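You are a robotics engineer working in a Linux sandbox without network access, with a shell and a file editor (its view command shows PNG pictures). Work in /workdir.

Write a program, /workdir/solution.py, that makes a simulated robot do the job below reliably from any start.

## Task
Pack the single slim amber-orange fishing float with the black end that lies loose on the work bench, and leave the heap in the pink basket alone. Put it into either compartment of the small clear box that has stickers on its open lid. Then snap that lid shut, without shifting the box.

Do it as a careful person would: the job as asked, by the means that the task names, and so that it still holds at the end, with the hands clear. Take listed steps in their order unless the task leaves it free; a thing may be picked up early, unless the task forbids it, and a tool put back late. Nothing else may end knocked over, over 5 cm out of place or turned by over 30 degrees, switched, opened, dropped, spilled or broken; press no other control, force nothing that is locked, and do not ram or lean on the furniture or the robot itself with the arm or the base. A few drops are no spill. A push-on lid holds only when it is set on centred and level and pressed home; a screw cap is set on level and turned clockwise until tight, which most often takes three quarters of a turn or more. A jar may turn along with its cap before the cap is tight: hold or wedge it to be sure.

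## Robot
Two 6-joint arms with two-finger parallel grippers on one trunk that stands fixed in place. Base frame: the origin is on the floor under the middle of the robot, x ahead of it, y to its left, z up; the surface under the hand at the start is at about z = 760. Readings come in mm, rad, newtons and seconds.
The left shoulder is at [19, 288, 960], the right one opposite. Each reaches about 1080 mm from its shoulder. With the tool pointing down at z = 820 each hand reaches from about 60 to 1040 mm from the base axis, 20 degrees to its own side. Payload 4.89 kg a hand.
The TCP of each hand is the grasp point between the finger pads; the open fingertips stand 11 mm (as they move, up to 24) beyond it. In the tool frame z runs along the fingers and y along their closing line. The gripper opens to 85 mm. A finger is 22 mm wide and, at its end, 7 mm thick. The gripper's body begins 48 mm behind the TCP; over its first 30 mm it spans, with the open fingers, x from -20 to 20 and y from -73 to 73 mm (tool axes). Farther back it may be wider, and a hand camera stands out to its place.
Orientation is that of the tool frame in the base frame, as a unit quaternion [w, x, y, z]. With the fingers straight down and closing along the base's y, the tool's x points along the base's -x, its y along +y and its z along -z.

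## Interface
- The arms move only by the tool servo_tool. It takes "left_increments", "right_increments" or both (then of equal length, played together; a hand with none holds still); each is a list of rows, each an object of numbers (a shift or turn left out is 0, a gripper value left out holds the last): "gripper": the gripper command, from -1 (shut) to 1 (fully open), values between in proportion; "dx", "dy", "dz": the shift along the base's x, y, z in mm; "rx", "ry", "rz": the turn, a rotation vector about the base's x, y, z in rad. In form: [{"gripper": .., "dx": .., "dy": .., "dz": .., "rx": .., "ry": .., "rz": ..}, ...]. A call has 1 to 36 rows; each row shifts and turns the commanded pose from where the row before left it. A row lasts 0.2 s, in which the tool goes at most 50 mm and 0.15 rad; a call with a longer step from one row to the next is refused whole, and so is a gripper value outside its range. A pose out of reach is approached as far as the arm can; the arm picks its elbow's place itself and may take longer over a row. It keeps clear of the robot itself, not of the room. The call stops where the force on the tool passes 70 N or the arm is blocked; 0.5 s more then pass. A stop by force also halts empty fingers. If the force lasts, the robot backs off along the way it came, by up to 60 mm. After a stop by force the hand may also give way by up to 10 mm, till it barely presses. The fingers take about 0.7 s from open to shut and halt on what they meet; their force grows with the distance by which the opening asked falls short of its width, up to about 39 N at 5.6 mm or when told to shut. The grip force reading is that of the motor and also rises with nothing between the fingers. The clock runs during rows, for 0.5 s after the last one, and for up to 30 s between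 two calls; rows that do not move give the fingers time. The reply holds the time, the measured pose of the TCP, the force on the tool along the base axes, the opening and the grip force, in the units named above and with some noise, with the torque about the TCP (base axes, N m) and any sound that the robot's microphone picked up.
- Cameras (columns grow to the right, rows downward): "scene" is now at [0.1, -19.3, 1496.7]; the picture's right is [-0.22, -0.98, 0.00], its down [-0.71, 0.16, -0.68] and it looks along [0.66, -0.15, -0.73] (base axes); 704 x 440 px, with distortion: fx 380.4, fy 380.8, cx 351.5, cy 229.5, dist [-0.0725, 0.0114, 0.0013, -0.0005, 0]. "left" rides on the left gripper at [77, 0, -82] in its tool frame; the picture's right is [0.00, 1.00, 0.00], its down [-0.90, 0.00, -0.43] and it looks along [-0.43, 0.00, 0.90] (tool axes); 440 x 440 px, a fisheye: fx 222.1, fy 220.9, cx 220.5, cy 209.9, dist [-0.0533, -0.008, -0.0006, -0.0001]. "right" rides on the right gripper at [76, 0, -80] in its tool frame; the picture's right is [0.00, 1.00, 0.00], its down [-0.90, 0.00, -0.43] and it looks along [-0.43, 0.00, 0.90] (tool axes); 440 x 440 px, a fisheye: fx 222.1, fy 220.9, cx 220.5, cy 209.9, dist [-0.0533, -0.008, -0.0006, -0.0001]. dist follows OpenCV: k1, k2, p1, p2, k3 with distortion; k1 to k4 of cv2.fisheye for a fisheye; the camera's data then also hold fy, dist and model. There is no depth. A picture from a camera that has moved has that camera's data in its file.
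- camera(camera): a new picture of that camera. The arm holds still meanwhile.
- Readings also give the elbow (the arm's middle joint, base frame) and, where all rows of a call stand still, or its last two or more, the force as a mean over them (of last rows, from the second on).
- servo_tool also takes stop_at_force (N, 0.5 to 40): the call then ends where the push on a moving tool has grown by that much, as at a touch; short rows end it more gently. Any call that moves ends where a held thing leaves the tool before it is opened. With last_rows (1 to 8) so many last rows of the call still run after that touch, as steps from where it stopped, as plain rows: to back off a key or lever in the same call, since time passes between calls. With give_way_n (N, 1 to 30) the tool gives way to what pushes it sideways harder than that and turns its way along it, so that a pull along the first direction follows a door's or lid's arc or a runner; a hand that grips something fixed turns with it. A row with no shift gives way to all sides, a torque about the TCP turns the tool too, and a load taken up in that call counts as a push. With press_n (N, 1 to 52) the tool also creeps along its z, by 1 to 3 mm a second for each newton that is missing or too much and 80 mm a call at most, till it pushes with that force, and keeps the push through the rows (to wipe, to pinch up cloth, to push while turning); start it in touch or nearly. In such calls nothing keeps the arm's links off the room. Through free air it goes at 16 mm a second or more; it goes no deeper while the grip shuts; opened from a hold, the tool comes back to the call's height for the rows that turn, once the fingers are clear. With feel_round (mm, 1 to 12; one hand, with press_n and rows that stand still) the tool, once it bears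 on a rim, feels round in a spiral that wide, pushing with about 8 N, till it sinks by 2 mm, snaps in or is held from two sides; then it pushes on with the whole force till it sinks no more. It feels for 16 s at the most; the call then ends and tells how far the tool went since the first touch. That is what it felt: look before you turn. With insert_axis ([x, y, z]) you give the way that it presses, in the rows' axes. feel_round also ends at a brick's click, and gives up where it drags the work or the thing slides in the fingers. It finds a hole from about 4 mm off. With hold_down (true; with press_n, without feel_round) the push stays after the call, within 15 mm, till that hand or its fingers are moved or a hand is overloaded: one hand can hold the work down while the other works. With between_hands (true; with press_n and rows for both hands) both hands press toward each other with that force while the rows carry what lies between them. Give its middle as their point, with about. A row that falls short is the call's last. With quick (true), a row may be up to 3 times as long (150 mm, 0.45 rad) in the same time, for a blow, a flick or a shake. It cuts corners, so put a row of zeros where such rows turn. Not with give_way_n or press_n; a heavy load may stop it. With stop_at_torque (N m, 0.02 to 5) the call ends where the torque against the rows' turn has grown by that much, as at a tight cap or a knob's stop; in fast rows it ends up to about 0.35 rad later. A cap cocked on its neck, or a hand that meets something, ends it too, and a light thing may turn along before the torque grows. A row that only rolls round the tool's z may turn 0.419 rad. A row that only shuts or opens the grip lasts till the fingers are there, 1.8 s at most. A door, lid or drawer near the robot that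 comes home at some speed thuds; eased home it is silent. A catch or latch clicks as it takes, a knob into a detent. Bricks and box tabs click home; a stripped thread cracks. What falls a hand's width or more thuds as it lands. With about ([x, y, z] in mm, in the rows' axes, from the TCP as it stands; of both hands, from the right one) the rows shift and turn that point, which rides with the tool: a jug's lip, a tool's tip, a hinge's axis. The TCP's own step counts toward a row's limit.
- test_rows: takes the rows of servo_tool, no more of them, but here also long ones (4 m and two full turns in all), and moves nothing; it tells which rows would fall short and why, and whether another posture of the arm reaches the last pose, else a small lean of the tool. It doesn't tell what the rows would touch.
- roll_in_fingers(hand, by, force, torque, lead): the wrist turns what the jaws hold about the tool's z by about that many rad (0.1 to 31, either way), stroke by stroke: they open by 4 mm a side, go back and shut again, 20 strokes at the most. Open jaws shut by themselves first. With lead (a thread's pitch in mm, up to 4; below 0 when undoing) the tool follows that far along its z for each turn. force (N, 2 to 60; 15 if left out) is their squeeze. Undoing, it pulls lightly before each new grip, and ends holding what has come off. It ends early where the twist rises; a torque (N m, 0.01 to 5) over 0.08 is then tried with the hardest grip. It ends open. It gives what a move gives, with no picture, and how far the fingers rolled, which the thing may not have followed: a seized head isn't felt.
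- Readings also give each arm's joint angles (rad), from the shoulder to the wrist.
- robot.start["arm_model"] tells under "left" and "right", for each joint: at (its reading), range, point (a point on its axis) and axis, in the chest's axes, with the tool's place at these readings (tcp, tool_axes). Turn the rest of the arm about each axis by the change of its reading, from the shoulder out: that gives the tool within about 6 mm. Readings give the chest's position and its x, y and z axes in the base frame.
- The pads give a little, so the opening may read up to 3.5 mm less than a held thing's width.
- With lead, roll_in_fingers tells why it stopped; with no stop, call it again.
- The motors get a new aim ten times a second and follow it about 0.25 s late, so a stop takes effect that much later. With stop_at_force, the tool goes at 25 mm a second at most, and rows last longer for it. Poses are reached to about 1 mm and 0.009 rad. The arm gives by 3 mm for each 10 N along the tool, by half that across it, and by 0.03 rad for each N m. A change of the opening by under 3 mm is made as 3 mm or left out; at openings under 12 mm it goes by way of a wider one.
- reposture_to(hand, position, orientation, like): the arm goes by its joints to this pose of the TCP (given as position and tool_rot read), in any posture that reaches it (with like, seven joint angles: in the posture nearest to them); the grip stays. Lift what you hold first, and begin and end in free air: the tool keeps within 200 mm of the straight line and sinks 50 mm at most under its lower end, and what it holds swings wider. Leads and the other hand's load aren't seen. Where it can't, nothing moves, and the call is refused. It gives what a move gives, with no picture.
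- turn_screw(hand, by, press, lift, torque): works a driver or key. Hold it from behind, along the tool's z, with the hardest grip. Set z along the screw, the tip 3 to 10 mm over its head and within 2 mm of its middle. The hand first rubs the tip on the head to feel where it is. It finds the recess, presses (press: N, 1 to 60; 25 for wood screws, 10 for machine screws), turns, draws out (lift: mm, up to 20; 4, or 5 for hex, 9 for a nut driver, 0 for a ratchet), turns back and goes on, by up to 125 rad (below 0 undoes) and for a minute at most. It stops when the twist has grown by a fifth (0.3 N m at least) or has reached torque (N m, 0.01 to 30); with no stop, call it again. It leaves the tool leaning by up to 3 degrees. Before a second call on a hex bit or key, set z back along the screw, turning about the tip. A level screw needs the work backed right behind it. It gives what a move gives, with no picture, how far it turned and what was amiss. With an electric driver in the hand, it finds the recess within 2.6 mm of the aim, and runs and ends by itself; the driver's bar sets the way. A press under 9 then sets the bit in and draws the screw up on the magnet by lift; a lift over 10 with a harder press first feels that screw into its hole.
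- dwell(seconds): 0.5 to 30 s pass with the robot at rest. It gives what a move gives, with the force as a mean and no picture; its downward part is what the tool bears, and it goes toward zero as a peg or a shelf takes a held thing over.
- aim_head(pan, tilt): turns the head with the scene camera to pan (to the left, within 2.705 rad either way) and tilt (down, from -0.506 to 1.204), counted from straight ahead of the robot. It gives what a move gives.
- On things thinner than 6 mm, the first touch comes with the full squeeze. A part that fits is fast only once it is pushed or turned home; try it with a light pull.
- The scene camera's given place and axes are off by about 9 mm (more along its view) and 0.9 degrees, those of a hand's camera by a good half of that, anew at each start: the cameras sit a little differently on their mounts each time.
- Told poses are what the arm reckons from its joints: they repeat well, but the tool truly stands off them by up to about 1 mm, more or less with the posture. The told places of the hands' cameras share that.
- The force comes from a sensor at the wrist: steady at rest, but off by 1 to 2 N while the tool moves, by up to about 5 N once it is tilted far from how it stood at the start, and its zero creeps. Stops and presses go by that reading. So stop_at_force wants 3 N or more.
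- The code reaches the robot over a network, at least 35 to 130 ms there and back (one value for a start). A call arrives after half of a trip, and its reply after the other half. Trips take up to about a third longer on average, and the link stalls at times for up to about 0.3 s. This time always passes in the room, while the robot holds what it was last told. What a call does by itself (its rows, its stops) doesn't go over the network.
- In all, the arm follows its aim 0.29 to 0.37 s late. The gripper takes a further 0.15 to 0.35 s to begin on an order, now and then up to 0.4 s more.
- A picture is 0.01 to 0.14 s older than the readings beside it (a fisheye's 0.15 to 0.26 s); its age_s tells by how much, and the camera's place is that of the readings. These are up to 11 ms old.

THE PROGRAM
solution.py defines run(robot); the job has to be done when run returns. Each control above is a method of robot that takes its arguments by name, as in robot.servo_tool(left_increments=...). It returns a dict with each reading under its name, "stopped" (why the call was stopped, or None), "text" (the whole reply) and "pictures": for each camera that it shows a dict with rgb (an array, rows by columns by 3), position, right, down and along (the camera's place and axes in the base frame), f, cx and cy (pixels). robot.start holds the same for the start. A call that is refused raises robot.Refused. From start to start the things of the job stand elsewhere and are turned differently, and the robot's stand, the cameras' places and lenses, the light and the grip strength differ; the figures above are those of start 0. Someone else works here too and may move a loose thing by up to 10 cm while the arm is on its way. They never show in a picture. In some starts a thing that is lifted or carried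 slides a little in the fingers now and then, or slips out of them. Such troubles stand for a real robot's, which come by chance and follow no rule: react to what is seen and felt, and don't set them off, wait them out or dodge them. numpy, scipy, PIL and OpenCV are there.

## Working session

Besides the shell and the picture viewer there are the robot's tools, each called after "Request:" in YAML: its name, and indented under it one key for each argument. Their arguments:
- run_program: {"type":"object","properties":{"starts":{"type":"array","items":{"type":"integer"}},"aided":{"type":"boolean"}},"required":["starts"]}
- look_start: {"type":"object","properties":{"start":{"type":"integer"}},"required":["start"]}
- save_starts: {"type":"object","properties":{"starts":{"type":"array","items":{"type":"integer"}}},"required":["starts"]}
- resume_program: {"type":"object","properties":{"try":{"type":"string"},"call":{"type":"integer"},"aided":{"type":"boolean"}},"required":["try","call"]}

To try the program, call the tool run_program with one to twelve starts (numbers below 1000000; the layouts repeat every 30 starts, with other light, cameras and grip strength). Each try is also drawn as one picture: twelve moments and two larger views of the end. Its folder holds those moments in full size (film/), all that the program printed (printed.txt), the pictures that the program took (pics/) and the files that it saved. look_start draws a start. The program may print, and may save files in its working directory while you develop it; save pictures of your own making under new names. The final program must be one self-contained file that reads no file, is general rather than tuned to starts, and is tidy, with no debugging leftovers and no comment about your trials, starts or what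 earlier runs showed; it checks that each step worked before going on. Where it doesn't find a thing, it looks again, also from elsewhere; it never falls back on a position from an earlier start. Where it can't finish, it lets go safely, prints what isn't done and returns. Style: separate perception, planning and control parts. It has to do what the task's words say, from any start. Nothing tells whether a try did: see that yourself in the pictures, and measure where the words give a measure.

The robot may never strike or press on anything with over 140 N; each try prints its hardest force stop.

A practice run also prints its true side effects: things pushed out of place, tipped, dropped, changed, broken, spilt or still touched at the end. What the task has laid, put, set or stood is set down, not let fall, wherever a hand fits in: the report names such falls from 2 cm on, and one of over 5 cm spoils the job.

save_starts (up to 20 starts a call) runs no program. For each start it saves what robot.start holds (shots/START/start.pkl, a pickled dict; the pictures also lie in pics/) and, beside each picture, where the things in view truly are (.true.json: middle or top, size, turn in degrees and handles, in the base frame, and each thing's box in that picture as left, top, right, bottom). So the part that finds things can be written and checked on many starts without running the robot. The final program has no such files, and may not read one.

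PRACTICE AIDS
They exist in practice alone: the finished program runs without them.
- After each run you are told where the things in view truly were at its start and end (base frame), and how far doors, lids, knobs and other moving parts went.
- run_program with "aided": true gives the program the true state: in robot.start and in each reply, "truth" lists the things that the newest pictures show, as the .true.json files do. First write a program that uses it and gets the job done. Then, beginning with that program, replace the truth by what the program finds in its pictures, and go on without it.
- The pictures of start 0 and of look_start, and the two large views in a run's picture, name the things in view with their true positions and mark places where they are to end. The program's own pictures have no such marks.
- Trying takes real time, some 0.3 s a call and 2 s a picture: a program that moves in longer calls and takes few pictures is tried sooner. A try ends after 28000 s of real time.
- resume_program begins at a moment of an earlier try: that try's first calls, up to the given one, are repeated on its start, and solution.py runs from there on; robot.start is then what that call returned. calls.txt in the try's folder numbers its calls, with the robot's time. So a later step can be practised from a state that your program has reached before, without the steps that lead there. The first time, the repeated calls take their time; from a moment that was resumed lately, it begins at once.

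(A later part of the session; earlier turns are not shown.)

```bash
cd /workdir && cat src/b_perc.py
```

```text
# =============================================================================
# Perception
# =============================================================================

class View:
    """A picture and the camera that took it."""

    def __init__(self, picture, hand_pose=None, gap=FULL_GAP):
        self.picture = picture
        self.rgb = np.asarray(picture["rgb"], np.float32)
        self.grey = self.rgb.mean(axis=2)
        self.position = np.asarray(picture["position"], float)
        self.axes = np.array([picture[k] for k in ("right", "down", "along")], float)
        self.fisheye = picture.get("model") == "fisheye"
        self.mount = np.zeros(6)
        self.usable = np.zeros(self.grey.shape, np.uint8)
        self.usable[2:-2, 2:-2] = 1
        if hand_pose is not None:
            self._hide_hand(hand_pose, gap)

    def _hide_hand(self, pose, gap):
        rows, columns = np.indices(self.grey.shape)
        radius = np.hypot(columns - self.picture["cx"], rows - self.picture["cy"])
        self.usable[radius > 0.47 * self.grey.shape[1]] = 0
        hidden = np.zeros_like(self.usable)
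        for part in hand_parts(gap)[:4]:
            between = np.concatenate([part, (part[:, None] + part).reshape(-1, 3) / 2])
            pixels = self.project(pose.position + between @ pose.axes.T)
            cv2.fillConvexPoly(hidden, cv2.convexHull(pixels.astype(np.int32)), 1)
        hidden[int(0.76 * hidden.shape[0]):] = 1
        self.usable[cv2.dilate(hidden, np.ones((7, 7), np.uint8)) > 0] = 0

    def project(self, points, mount=None):
        """Pixels of points; `mount` is the camera's shift and turn on its holder."""
        mount = self.mount if mount is None else mount
        local = ((points - self.position) @ self.axes.T - mount[:3]) @ turn(mount[3:])
        x, y, z = np.moveaxis(local, -1, 0)
        k = self.picture["dist"]
        radius = np.hypot(x, y) + 1e-9
        angle = np.arctan2(radius, z)
        if self.fisheye:
            a = np.minimum(angle, 1.5)
            scale = a * np.polyval([k[3], k[2], k[1], k[0], 1], a * a) / radius
            u, v = x * scale, y * scale
        else:
            scale = np.tan(np.minimum(angle, 1.1)) / radius
            x, y = x * scale, y * scale
            r2 = x * x + y * y
            scale = np.polyval([k[4], k[1], k[0], 1], r2)
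            u = x * scale + 2 * k[2] * x * y + k[3] * (r2 + 2 * x * x)
            v = y * scale + k[2] * (r2 + 2 * y * y) + 2 * k[3] * x * y
        p = self.picture
        return np.stack([p["f"] * u + p["cx"], p["fy"] * v + p["cy"]], axis=-1)

    def sees(self, pixels):
        return sample(self.usable, pixels, cv2.INTER_NEAREST) > 0

    def pixel_size(self, point):
        return np.linalg.norm(point - self.position, axis=-1) / self.picture["f"]


def sample(image, pixels, method=cv2.INTER_LINEAR):
    grid = np.asarray(pixels, np.float32)
    values = cv2.remap(image, grid if grid.ndim == 3 else grid[None], None, method)
    return values if grid.ndim == 3 else values[0]


def level_grid(area, z, step):
    x, y = np.meshgrid(np.arange(area[0], area[1], step), np.arange(area[2], area[3], step))
    return np.stack([x, y, np.full_like(x, z)], axis=-1)


def area_around(point, reach):
    return point[0] - reach, point[0] + reach, point[1] - reach, point[1] + reach


def disc(radius):
    size = 2 * int(round(radius)) + 1
    return cv2.getStructuringElement(cv2.MORPH_ELLIPSE, (size, size))


def blobs(mask):
    count, labels = cv2.connectedComponents(mask.astype(np.uint8))
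    return (labels == label for label in range(1, count))


# ---- the float and the basket -----------------------------------------------

class Colours:
    """Colour classes of picture samples, with the dark mat taken as neutral."""

    def __init__(self, view, pixels):
        rgb, grey = view.rgb[view.usable > 0], view.grey[view.usable > 0]
        low, high = np.percentile(grey, (15, 55))
        mat = np.median(rgb[(grey >= low) & (grey <= high)], axis=0) + 1.0
        red, green, blue = np.moveaxis(sample(view.rgb, pixels) * mat.mean() / mat, -1, 0)
        self.warmth = red - blue
        warm = (self.warmth > 35) & (red > 1.5 * blue)
        hue = (green - blue) / np.maximum(self.warmth, 1.0)
        self.amber = warm & (hue > 0.3) & (hue < 0.75)
        self.red = warm & (hue < 0.22)
        self.pink = (red - green > 45) & (red > 1.5 * green) & (blue > green + 8)
        brightest = np.maximum.reduce([red, green, blue])
        self.vivid = brightest - np.minimum.reduce([red, green, blue]) > 0.3 * brightest + 10


def find_floats(view, area, step, z=BENCH_Z + FLOAT_RADIUS):
    """Amber bodies of the float's size that lie by themselves, likeliest first."""
    grid = level_grid(area, z, step)
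    pixels = view.project(grid)
    colours, seen = Colours(view, pixels), view.sees(pixels)
    found = []
    for blob in blobs(colours.amber & seen):
        if blob.sum() * step ** 2 < 0.3 * FLOAT_BODY_AREA:
            continue
        peak = np.percentile(colours.warmth[blob], 90)
        body = grid[blob & (colours.warmth > 0.5 * peak)]
        middle = body.mean(axis=0)
        size = len(body) * step ** 2 / FLOAT_BODY_AREA
        blur = view.pixel_size(middle)
        if peak < 60 or not 0.4 < size < 1.6 + 0.6 * blur:
            continue
        distance = np.linalg.norm(grid - middle, axis=-1)
        ring = (distance > 34) & (distance < 55) & seen
        clutter = colours.vivid[ring].mean() if ring.any() else 1.0
        spread, directions = np.linalg.eigh(np.cov(body[:, :2].T))
        if clutter > 0.25 or np.sqrt(spread[1]) > 9.0 + 2.0 * blur:
            continue
        axis = directions[:, 1]
        tip = grid[colours.red & seen & (distance > 14) & (distance < 30)]
        if len(tip) * step ** 2 > 6:
            to_tip = unit((tip.mean(axis=0) - middle)[:2])
            if abs(to_tip @ axis) > 0.8:
                axis = to_tip
        misfit = abs(np.log(size)) + 6 * clutter - peak / 100
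        found.append((misfit, Float(middle, np.arctan2(axis[1], axis[0]))))
    return [thing for _, thing in sorted(found, key=lambda pair: pair[0])]


def find_held_float(view, pose):
    """Where the amber body sits between the pads, along the tool's x, or None."""
    step = 0.5
    local = level_grid((-35.0, 35.0, -9.0, 9.0), TIP - 3.0, step)
    amber = Colours(view, view.project(pose.position + local @ pose.axes.T)).amber
    if amber.sum() * step ** 2 < 0.3 * FLOAT_BODY_AREA:
        return None
    return float(local[amber][:, 0].mean())


def cross_sights(first, second):
    """The point seen at two (camera position, apparent point) pairs."""
    (a, at_a), (b, at_b) = first, second
    u, v = unit(at_a - a), unit(at_b - b)
    s, t = np.linalg.lstsq(np.stack([u, -v], axis=1), b - a, rcond=None)[0]
    return (a + s * u + b + t * v) / 2


def find_basket(view):
    """The outline of the pink basket's rim as a convex polygon, or None."""
    step = 4.0
    area = (300.0, 1400.0, -800.0, 800.0)
    rows, columns = np.indices(view.grey.shape)
    pink = Colours(view, np.stack([columns, rows], axis=-1)).pink & (view.usable > 0)
    pink = cv2.morphologyEx(pink.astype(np.uint8), cv2.MORPH_CLOSE, disc(3))
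    blob = max(blobs(pink), key=np.sum, default=None)
    if blob is None or blob.sum() < 500:
        return None
    silhouette = np.zeros_like(pink)
    cv2.fillConvexPoly(silhouette, cv2.convexHull(cv2.findNonZero(blob.astype(np.uint8))), 1)
    top, foot = (level_grid(area, BENCH_Z + z, step) for z in (BASKET_TOP, BASKET_FOOT))
    at_top, at_foot = (sample(silhouette, view.project(g), cv2.INTER_NEAREST) for g in (top, foot))
    inside = (at_top > 0) & (cv2.dilate(at_foot, disc(BASKET_FLARE / step)) > 0)
    if inside.sum() < 100:
        return None
    return cv2.convexHull(top[inside][:, :2].astype(np.float32))[:, 0].astype(float)


# ---- the box ----------------------------------------------------------------

def line_points(lines, spacing):
    """Points along lines, with their line's direction and number."""
    points, directions, numbers = [], [], []
    for number, (start, end) in enumerate(np.array(lines, float)):
        count = int(np.linalg.norm(end - start) / spacing) + 1
        points.append(np.linspace(start, end, count))
        directions.append(np.tile(unit(end - start), (count, 1)))
        numbers.append(np.full(count, number))
    return np.concatenate(points), np.concatenate(directions), np.concatenate(numbers)


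# The rims show as bright lines; rounded corners, catch and hinges are left out.
BODY_LINES = [((x, -37, RIM_Z), (x, 35, RIM_Z)) for x in (-RIM_X, DIVIDER_X, RIM_X)] + [
    ((s * 14, -RIM_Y, RIM_Z), (s * 55, -RIM_Y, RIM_Z)) for s in (-1, 1)]
BACK_LINE = ((-55, RIM_Y, RIM_Z), (55, RIM_Y, RIM_Z))
LID_LINES = [((s * RIM_X, 12, 0), (s * RIM_X, 83, 0)) for s in (-1, 1)] + [
    ((s * 14, LID_RADIUS, 0), (s * 55, LID_RADIUS, 0)) for s in (-1, 1)]
BODY_EDGES = line_points(BODY_LINES, 4.0)
LID_EDGES = line_points(LID_LINES, 4.0)


def edge_points(box, ahead=0.0):
    return np.concatenate([box.on_body(BODY_EDGES[0] + ahead * BODY_EDGES[1]),
                           box.on_lid(LID_EDGES[0] + ahead * LID_EDGES[1])])


def search_boxes(view, area, step, count=1):
    """Places where the picture's bright lines best match the open box."""
    margin = 130.0
    padded = (area[0] - margin, area[1] + margin, area[2] - margin, area[3] + margin)
    inset = int(margin / step)
    level = np.log(view.grey + 10.0)

    def curvature(z):
        pixels = view.project(level_grid(padded, z, step))
        plan = cv2.GaussianBlur(sample(level, pixels), (0, 0), 1.0)
        seen = cv2.erode(view.sees(pixels).astype(np.uint8), disc(2))
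        return [-cv2.Sobel(plan, cv2.CV_32F, dx, dy) * seen for dx, dy in ((2, 0), (1, 1), (0, 2))]

    upright = Box(0.0, 0.0, BENCH_Z, 0.0, LID_OPEN)
    lines = [upright.on_body(line) for line in BODY_LINES + [BACK_LINE]]
    lines += [upright.on_lid(line) for line in LID_LINES[2:]]
    layers = {z: curvature(z) for z in {round(line[0, 2]) for line in lines}}
    height, width = (n - 2 * inset for n in next(iter(layers.values()))[0].shape)
    best, best_yaw = np.zeros((2, height, width), np.float32)
    for yaw in np.radians(np.arange(-180.0, 180.0, 3.0)):
        score = np.zeros_like(best)
        for line in lines:
            start, end = line @ turn(UP * yaw).T
            ny, nx = unit(end - start)[:2] * (1, -1)
            xx, xy, yy = layers[round(start[2])]
            ridge = np.clip(float(nx * nx) * xx + float(2 * nx * ny) * xy + float(ny * ny) * yy, -0.4, 0.4)
            offsets = np.rint(np.linspace(start, end, 8)[:, :2] / step).astype(int) + inset
            along = sum(ridge[j:j + height, i:i + width] for i, j in offsets) / len(offsets)
            score += np.sqrt(np.maximum(cv2.dilate(along, disc(1)), 0))
        best_yaw[score > best] = yaw
        best = np.maximum(best, score)
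    xx, _, yy = layers[round(BENCH_Z + RIM_Z)]
    busy = cv2.blur(np.minimum(np.abs(xx + yy), 0.4), (2 * inset + 1,) * 2)[inset:-inset, inset:-inset]
    smooth = cv2.GaussianBlur(best, (0, 0), 0.8) - 8.0 * busy
    found = []
    for _ in range(count):
        j, i = np.unravel_index(smooth.argmax(), smooth.shape)
        found.append(Box(padded[0] + (i + inset) * step, padded[2] + (j + inset) * step,
                         BENCH_Z, float(best_yaw[j, i]), LID_OPEN))
        found[-1].__dict__["score"] = float(smooth[j, i])
        cv2.circle(smooth, (int(i), int(j)), int(70 / step), 0, -1)
    return found


# Stickers on the lid: middle along the hinge and out from it, width, height.
STICKERS = ((33.5, 48.5, 32.0, 17.0), (45.0, 19.5, 13.0, 13.0), (-36.0, 22.5, 17.0, 12.0))


def sticker_match(view, box):
    """How well the lid's face, at the box's lid angle, shows the stickers (-1 to 1)."""
    local = level_grid((-56.0, 56.0, 9.0, 82.0), LID_DEPTH, 1.0)
    pixels = view.project(box.on_lid(local))
    seen = view.sees(pixels)
    facing = unit(view.position - box.on_lid([0, 45, 0])) @ box.lid_axes[:, 2]
    if seen.mean() < 0.6 or abs(facing) < 0.15:
        return 0.0
    pattern = np.zeros(seen.shape, np.float32)
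    for x, y, width, height in STICKERS:
        pattern[(abs(local[..., 0] - x) < width / 2) & (abs(local[..., 1] - y) < height / 2)] = 1
    face = sample(view.grey, pixels)
    face[~seen] = np.median(face[seen])
    face, pattern = (cv2.GaussianBlur(a, (0, 0), 1.5) - cv2.GaussianBlur(a, (0, 0), 15)
                     for a in (face, pattern))
    return float(np.corrcoef(face[seen], pattern[seen])[0, 1])


def find_lid_angle(view, box):
    angles = np.radians(np.arange(0.0, 183.0, 3.0))
    return float(max(angles, key=lambda a: sticker_match(view, replace(box, lid=a))))


def measure_edges(view, box, reach):
    """The bright line nearest to each edge point: pixels, normals, in sight, found."""
    points = edge_points(box)
    pixels = view.project(points)
    normals = unit(view.project(edge_points(box, 1.0)) - pixels) @ np.array([[0, 1], [-1, 0]])
    steps = np.arange(-reach, reach + 0.01, 0.125)
    flank = (1.6 + 0.9 / view.pixel_size(points))[:, None]
    smooth = cv2.GaussianBlur(view.grey, (0, 0), 0.7)
    numbers = np.concatenate([BODY_EDGES[2], LID_EDGES[2] + len(BODY_LINES)])
    order = np.arange(len(numbers))
    neighbours = (numbers[:, None] == numbers) & (abs(order[:, None] - order) <= 1)
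    neighbours = neighbours / neighbours.sum(axis=1, keepdims=True)

    def profile(shift):
        places = pixels[:, None] + (steps + shift)[..., None] * normals[:, None]
        return neighbours @ sample(smooth, places, cv2.INTER_CUBIC)

    middle, before, after = profile(0 * flank), profile(-flank), profile(flank)
    strength = middle - np.maximum(before, after)
    peak = (2 * middle - before - after) * (strength > 0)
    best = (peak * np.exp(-0.5 * (steps / (1.5 * reach)) ** 2)).argmax(axis=1)
    near = abs(steps - steps[best][:, None]) < 1.0
    best = np.where(near, peak, -1.0).argmax(axis=1)
    in_sight = view.sees(pixels)
    found = in_sight & (strength[order, best] > 4.0) & (abs(steps[best]) < reach - 0.1)
    return pixels + steps[best][:, None] * normals, normals, in_sight, found


class BoxTracker:
    """The box's pose and the hand cameras' mounts, refined picture by picture."""

    LOOSE = np.array([30.0, 30.0, 1.0, 0.3, 0.3])
    NUDGED = np.array([3.0, 3.0, 0.3, 0.03, 0.06])
    MOUNT = np.array([3.0, 3.0, 4.5, 0.006, 0.006, 0.006])
    ARM_ERROR = 0.4

    def __init__(self):
        self.mean = np.zeros(17)
        self.covariance = np.diag(np.concatenate([self.LOOSE, self.MOUNT, self.MOUNT]) ** 2)

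    @property
    def box(self):
        return Box(*self.mean[:5])

    @staticmethod
    def _mount_slice(side):
        return slice(5, 11) if side == "left" else slice(11, 17)

    def mount(self, side):
        return self.mean[self._mount_slice(side)].copy()

    def restart(self, box):
        self.mean[:5] = box.x, box.y, box.z, box.yaw, box.lid
        self.covariance[:5] = self.covariance[:, :5] = 0.0
        self.covariance[:5, :5] = np.diag(self.LOOSE ** 2)

    def touched(self, lid=None):
        """Allow for a small shift of the box, and for a new lid angle."""
        self.covariance[:5, :5] += np.diag(self.NUDGED ** 2)
        if lid is not None:
            self.mean[4] = lid

    def update(self, view, side, guess=None):
        """Take in a picture; False, and no change, where it doesn't show the box there."""
        mount = self._mount_slice(side)
        prior_mean = np.concatenate([self.mean, np.zeros(3)])
        prior = np.eye(20) / self.ARM_ERROR ** 2
        prior[:17, :17] = np.linalg.inv(self.covariance)
        state = prior_mean.copy()
        if guess is not None:
            state[[0, 1, 3]] = guess.x, guess.y, state[3] + wrap(guess.yaw - state[3])
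        deltas = 0.02 / np.sqrt(np.diag(prior))

        def predict(s):
            return view.project(edge_points(Box(*s[:5])) + s[17:], s[mount])

        for reach in (8.0, 5.0, 3.0, 2.5):
            view.mount = state[mount]
            pixels, normals, in_sight, found = measure_edges(view, Box(*state[:5]), reach)
            base = predict(state)
            slope = np.stack([((predict(state + d * e) - base) * normals).sum(axis=1) / d
                              for d, e in zip(deltas, np.eye(20))], axis=1)
            offset, change = ((pixels - base) * normals).sum(axis=1), np.zeros(20)
            for scale in np.geomspace(reach, 0.7, 6):
                weight = found / (1 + ((offset - slope @ change) / scale) ** 2)
                information = prior + slope.T @ (weight[:, None] * slope)
                change = np.linalg.solve(information, slope.T @ (weight * offset) + prior @ (prior_mean - state))
            state = state + change
        agrees = found & (abs(offset - slope @ change) < 1.2)
        surprise = (state - prior_mean) @ prior @ (state - prior_mean)
        self.report = (int(agrees.sum()), int(in_sight.sum()), round(surprise, 1))
        accepted = agrees.sum() > max(25, 0.55 * in_sight.sum()) and surprise < 40
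        if accepted:
            self.mean, self.covariance = state[:17], np.linalg.inv(information)[:17, :17]
        view.mount = self.mount(side)
        return accepted
```

```bash
cd /workdir && cat src/c_plan.py
```

```text
# =============================================================================
# Planning
# =============================================================================

TRAVEL_Z = BENCH_Z + 185.0          # the fingertips pass over lid and basket
CARRY_HEIGHT = RIM_Z + 12.0         # of the fingertips; a slipped float falls no farther
PARKED = {"left": (380.0, 570.0, 1080.0), "right": (380.0, -570.0, 1080.0)}
PINCH_RADIUS = LID_RADIUS - 18.0
PUSH_RADIUS = LID_RADIUS - 5.0
PUSH_FROM = np.radians(63.0)        # below this angle a push holds the box down


def yaw_of(axes):
    return np.arctan2(-axes[1, 0], -axes[0, 0])


def blend(start, end, spin, via=(), step=20.0, turn_step=0.1):
    """Poses from start to end by way of some positions, spinning about the vertical."""
    corners = np.array([start.position, *via, end.position])
    lengths = np.concatenate([[0], np.cumsum(np.linalg.norm(np.diff(corners, axis=0), axis=1) + 1e-6)])
    rest = Rotation.from_matrix(turn(-UP * spin) @ end.axes @ start.axes.T).as_rotvec()
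    count = int(max(lengths[-1] / step, (abs(spin) + np.linalg.norm(rest)) / turn_step)) + 1
    shares = np.linspace(0, 1, count + 1)[1:]
    positions = np.stack([np.interp(shares * lengths[-1], lengths, c) for c in corners.T], axis=1)
    axes = turn(np.outer(shares, UP * spin)) @ turn(np.outer(shares, rest)) @ start.axes
    return [Pose(p, a) for p, a in zip(positions, axes)]


class Reach:
    """What one arm can reach in the posture that it starts in."""

    MAX_STRETCH = 0.985

    def __init__(self, start, side):
        model = start["arm_model"][side]
        joints = [i for i, (low, high) in enumerate(model["range"]) if high > low]
        chest, chest_axes = np.array(start["chest position"]), np.array(start["chest axes"])
        points = chest + np.array(model["point"])[joints] @ chest_axes
        across, along_wrist = np.array(model["axis"])[[joints[1], joints[4]]] @ chest_axes
        tcp = chest + np.array(model["tcp"]) @ chest_axes
        tool_z = np.array(model["tool_axes"])[2] @ chest_axes
        self.base = np.array([*points[0, :2], points[1, 2]])
        self.hand_length = (tcp - points[4]) @ tool_z
        wrist = tcp - self.hand_length * tool_z
        self.side_offset = (wrist - self.base) @ across
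        self.wrist_length = abs((wrist - points[3]) @ along_wrist)
        self.arm_length = np.linalg.norm(np.cross(np.diff(points[1:4], axis=0), across), axis=1).sum()
        self.max_roll = model["range"][joints[5]][1] - 0.08

    def posture(self, poses):
        """For each pose the arm's stretch (1 is straight) and the wrist's roll."""
        axes = np.array([pose.axes for pose in poses])
        tool_x, tool_z = axes[..., 0], axes[..., 2]
        wrist = np.array([pose.position for pose in poses]) - self.hand_length * tool_z - self.base
        distance = np.maximum(np.hypot(wrist[:, 0], wrist[:, 1]), abs(self.side_offset))
        bearing = np.arctan2(wrist[:, 1], wrist[:, 0]) - np.arcsin(self.side_offset / distance)
        across = np.stack([-np.sin(bearing), np.cos(bearing), 0 * bearing], axis=1)
        outward = unit(np.cross(tool_z, across))
        stretch = np.linalg.norm(np.cross(wrist - self.wrist_length * outward, across), axis=1)
        roll = np.arctan2((np.cross(outward, tool_x) * tool_z).sum(axis=1), -(outward * tool_x).sum(axis=1))
        return stretch / self.arm_length, roll

    def allows(self, poses):
        stretch, roll = self.posture(poses)
        return stretch.max() < self.MAX_STRETCH and abs(np.unwrap(roll)).max() < self.max_roll

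    def strain(self, poses):
        """A cost that grows near the ends of the arm's reach and of the wrist's roll."""
        stretch, roll = self.posture(poses)
        return 60 * max(0.0, stretch.max() - 0.94) + 3 * max(0.0, abs(roll).max() - 2.6)

    def route(self, start, end, **options):
        """Poses from start to end, the way round that the wrist's range allows."""
        spin = wrap(yaw_of(end.axes) - yaw_of(start.axes))
        poses = blend(start, end, spin, **options)
        if abs(np.unwrap(self.posture([start] + poses)[1])[-1]) > np.pi:
            poses = blend(start, end, spin - np.copysign(2 * np.pi, spin), **options)
        return poses


def hand_points(gap):
    points = []
    for part in hand_parts(gap):
        shares = np.linspace(0, 1, 13)[:, None, None, None]
        points.append((part[:, None] * shares + part * (1 - shares)).reshape(-1, 3))
    points = np.concatenate(points)
    return points[np.unique(np.floor(points / 5.0), axis=0, return_index=True)[1]]


def distance_to_block(points, low, high):
    beyond = np.maximum(np.array(low) - points, points - np.array(high))
    return np.linalg.norm(np.maximum(beyond, 0), axis=-1) + np.minimum(beyond.max(axis=-1), 0)


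class Obstacles:
    """The box, its lid and the basket, as far as the hand could meet them."""

    WALLS = [((x - 1, -RIM_Y, 0), (x + 1, RIM_Y, RIM_Z)) for x in (-RIM_X, DIVIDER_X, RIM_X)] + [
        ((-RIM_X, y - 1, 0), (RIM_X, y + 1, RIM_Z)) for y in (-RIM_Y, RIM_Y)]
    LID = ((-RIM_X - 1, 0, 0), (RIM_X + 1, LID_RADIUS + 3, LID_DEPTH))
    FAR = 60.0

    def __init__(self, box, basket):
        self.box, self.basket = box, basket

    def from_basket(self, points):
        if self.basket is None:
            return np.full(points.shape[:-1], self.FAR)
        edges = np.roll(self.basket, -1, axis=0) - self.basket
        normals = unit(edges @ np.array([[0, -1], [1, 0]]))
        normals *= np.sign(((self.basket - self.basket.mean(axis=0)) * normals).sum(axis=1))[:, None]
        beside = (points[..., :2] @ normals.T - (self.basket * normals).sum(axis=1)).max(axis=-1)
        above = points[..., 2] - BENCH_Z - BASKET_TOP
        taper = np.interp(-above, (20.0, BASKET_TOP - BASKET_FOOT), (0.0, 0.6 * BASKET_FLARE))
        return np.maximum(beside + taper, above)

    def clearance(self, poses, shape, box=True):
        """The least room round a hand's shape (tool frame points) over these poses."""
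        points = np.concatenate([pose.position + shape @ pose.axes.T for pose in poses])
        points = points[points[:, 2] < BENCH_Z + BASKET_TOP + self.FAR]
        room = self.from_basket(points).min(initial=self.FAR)
        if box:
            near = points[np.linalg.norm(points - self.box.hinge, axis=1) < 115 + self.FAR]
            room = distance_to_block(self.box.to_lid(near), *self.LID).min(initial=room)
            low = self.box.to_body(near[near[:, 2] < self.box.z + RIM_Z + 20])
            for wall in self.WALLS:
                room = distance_to_block(low, *wall).min(initial=room)
        return float(room)


def tightness(room):
    """A cost that grows as the room round the hand shrinks."""
    return max(0.0, 18.0 - room) ** 2 / 30


def viewing_pose(reach, target, yaw, z):
    """A pose in reach whose camera looks down on the target, or None."""
    inward = unit((reach.base - target) * (1, 1, 0))
    for pull, twist in product((0, 40, 80, 120), (0, 0.35, -0.35)):
        position = target + 50 * heading(yaw + twist) + pull * inward
        pose = Pose(position, pointing_down(yaw + twist)).at_height(z)
        if reach.allows([pose]):
            return pose
    return None


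@dataclass(frozen=True)
class Grasp:
    pose: Pose          # fingertips just over the surface
    lean: float         # about the closing line
    gap: float
    offset: float       # of the float's middle along the tool's x
    cost: float

    @property
    def lift(self):
        """The first way up: straight off the surface, then back along the fingers."""
        raised = self.pose.shifted(5 * UP)
        return [raised, raised.backed((CARRY_HEIGHT - 6) / np.cos(self.lean))]


def holding_pose(middle, yaw, lean, offset):
    """The pose in which the pads' low ends hold a level float that has this middle."""
    axes = pointing_down(yaw) @ turn([0, lean, 0])
    tips = middle + offset * heading(yaw) + UP * (11 * abs(np.sin(lean)) + 1.0 - FLOAT_RADIUS)
    return Pose.at_tips(tips, axes)


def plan_grasp(reach, obstacles, thing):
    """The roomiest and most upright way to take the float across its body, or None."""
    best = None
    for gap, gap_cost in ((30.0, 0.0), (17.0, 1.5)):
        shape = hand_points(gap)
        for flip, lean, twist in product((0, np.pi), (0, 0.17, -0.17, 0.33, -0.33, 0.5, -0.5), (0, 0.3, -0.3)):
            cost = gap_cost + 8 * abs(lean) + 8 * abs(twist)
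            if best and cost >= best.cost:
                continue
            offset = -15 * np.sin(lean)
            pose = holding_pose(thing.middle, thing.yaw + flip + twist, lean, offset)
            way = [pose.backed(d) for d in (0, 15, 30, 50, 75, 100, 130)]
            if not reach.allows(way):
                continue
            room = obstacles.clearance(way, shape)
            cost += tightness(room) + reach.strain(way)
            if room > 2.0 and (best is None or cost < best.cost):
                best = Grasp(pose, lean, gap, offset, cost)
    return best


def setting_pose(box, spot, lean, offset):
    """The pose that sets a held float down at a spot (x, y, turn) of the box."""
    middle = box.on_body([spot[0], spot[1], BOX_FLOOR + FLOAT_RADIUS])
    return holding_pose(middle, box.yaw + np.pi / 2 + spot[2], lean, offset)


def over(pose):
    return pose.shifted(UP * (CARRY_HEIGHT - BOX_FLOOR))


def plan_spots(reach, obstacles, lean, offset):
    """Spots in the two compartments where this arm can set the float down, best first."""
    shape, spots = hand_points(15.0), []
    middles = ((DIVIDER_X - RIM_X) / 2, (DIVIDER_X + RIM_X) / 2)
    for spot in product(middles, (-2.0, -9.0), (0.0, 0.25, -0.25)):
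        pose = setting_pose(obstacles.box, spot, lean, offset)
        way = [pose, over(pose), pose.at_height(TRAVEL_Z - 60), pose.at_height(TRAVEL_Z)]
        if reach.allows(way):
            room = obstacles.clearance(way, shape)
            if room > 1.0:
                spots.append((tightness(room) + reach.strain(way) + 0.05 * abs(spot[1]), spot))
    return [spot for _, spot in sorted(spots)]


def plan_carry(reach, obstacles, start, end):
    """A short, low way round the lid; failing that, a way over it."""
    shape = np.concatenate([hand_points(10.0), [[x, 0, TIP] for x in (-32, -22, 22, 32)]])
    box, z = obstacles.box, start.position[2]
    wanted = min(9.0, obstacles.clearance([start, end], shape) - 1.0)

    def backing_out(direction):
        return blend(start, start.shifted(60 * heading(direction)), 0.0, step=15.0)

    lead = [start]
    if obstacles.clearance(lead, shape) < 30:
        leads = [way for way in map(backing_out, np.arange(12) * np.pi / 6) if reach.allows(way)]
        lead = max(leads + [lead], key=lambda way: obstacles.clearance(way, shape)
                   + 0.2 * obstacles.clearance(way[-1:], shape))
    first = lead[-1]

    # Of two ways round, the one towards the basket is the surer to stay over the bench.
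    inland = box.origin[:2] if obstacles.basket is None else obstacles.basket.mean(axis=0)

    def length(via):
        corners = np.array([first.position, *via, end.position])
        outermost = np.linalg.norm(corners[:, :2] - inland, axis=1).max()
        return np.linalg.norm(np.diff(corners, axis=0), axis=1).sum() + 2 * outermost + 30 * len(via)

    ring = [box.on_body([x, y, z - box.z]) for x, y in product((-180, -125, 0, 125, 180), (-110, 0, 90, 160))]
    ring = [p for p in ring if obstacles.clearance([Pose(p, end.axes)], shape[shape[:, 2] > -40]) > wanted]
    for via in sorted([()] + [(p,) for p in ring] + list(product(ring, ring)), key=length)[:120]:
        poses = reach.route(first, end, via=via, step=15.0)
        if reach.allows(poses) and obstacles.clearance(poses, shape) > wanted:
            return lead + poses
    high, above = first.backed(TRAVEL_Z - z), end.at_height(TRAVEL_Z)
    return lead + reach.route(first, high) + reach.route(high, above) + reach.route(above, end)


def plan_relay(reaches, obstacles, thing):
    """A free place on the bench between the float and the box that both arms reach."""
    shape = hand_points(30.0)
    for share in np.arange(0.2, 0.9, 0.1):
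        middle = thing.middle + share * (obstacles.box.origin - thing.middle) * (1, 1, 0)
        pose = holding_pose(middle, 0.0, 0.0, 0.0)
        way = [pose, pose.at_height(TRAVEL_Z)]
        if all(reach.allows(way) for reach in reaches) and obstacles.clearance(way, shape) > 18:
            return middle
    return None


@dataclass(frozen=True)
class Pinch:
    """A hold on a corner of the lid, with the hand in the lid's plane."""
    corner: float       # which end of the hinge
    facing: float       # 1: the camera is over the lid's middle
    lean: float         # outward, in the lid's plane
    until: float        # the lid angle at which the hand lets go

    def pose(self, box, angle):
        lid = replace(box, lid=angle)
        along, out, _ = lid.lid_axes.T
        z = -np.cos(self.lean) * out - self.corner * np.sin(self.lean) * along
        x = self.facing * (-self.corner * np.cos(self.lean) * along + np.sin(self.lean) * out)
        corner = lid.on_lid([self.corner * (RIM_X - 6.0), LID_RADIUS, LID_DEPTH / 2 - 0.2])
        return Pose.at_tips(corner + (LID_RADIUS - PINCH_RADIUS) * z, np.stack([x, np.cross(z, x), z], axis=1))

    def swing(self, box, step=np.radians(3.0)):
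        count = int(abs(box.lid - self.until) / step) + 2
        return [self.pose(box, angle) for angle in np.linspace(box.lid, self.until, count)]

    def way(self, box):
        swing = self.swing(box, np.radians(10.0))
        return [swing[0].backed(d) for d in (75, 45, 20)] + swing + [swing[-1].backed(d) for d in (20, 45)]


def plan_pinches(reach, obstacles):
    """(cost, pinch) for the ways in which this arm can turn the lid forward, best first."""
    shape, options = hand_points(24.0), []
    for corner, facing, lean, until in product((1, -1), (1, -1), (0, 0.25, -0.25, 0.5), (50, 58)):
        pinch = Pinch(corner, facing, lean, np.radians(until))
        way = pinch.way(obstacles.box)
        if reach.allows(way) and reach.allows([way[0].at_height(max(TRAVEL_Z, way[0].position[2]))]):
            room = obstacles.clearance(way, shape, box=False)
            cost = tightness(room - 10) + reach.strain(way) + 3 * abs(lean) + 3 * (facing < 0) + 0.1 * (until - 50)
            if room > 5.0:
                options.append((cost, pinch))
    return sorted(options, key=lambda option: option[0])


def push_way(box, quarter):
    """Shut fingertips follow the lid's outer face down; `quarter` turns the hand by right angles."""
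    axes = pointing_down(box.yaw + quarter * np.pi / 2)
    behind = (11.0 if quarter % 2 else 7.5) * box.axes[:, 1]
    angles = np.arange(box.lid + np.radians(9.0), np.radians(-4.0), -np.radians(2.0))
    way = [Pose.at_tips(replace(box, lid=a).on_lid([0, PUSH_RADIUS, LID_DEPTH]) + behind, axes) for a in angles]
    return [way[0].shifted(25 * UP)] + way


def plan_push(reach, obstacles, yaw):
    """The hand's turn, in right angles from the hinge, for pushing the lid down, or None."""
    shape, options = hand_points(0.0), []
    for quarter in range(4):
        way = push_way(obstacles.box, quarter)
        way = [way[0].at_height(TRAVEL_Z)] + way[::3] + [way[-1].at_height(TRAVEL_Z)]
        room = obstacles.clearance(way, shape, box=False)
        if reach.allows(way) and room > 5.0:
            spin = abs(wrap(yaw_of(way[0].axes) - yaw))
            options.append((tightness(room - 10) + reach.strain(way) + 0.2 * spin + 2 * (quarter == 3), quarter))
    return min(options)[1] if options else None
```

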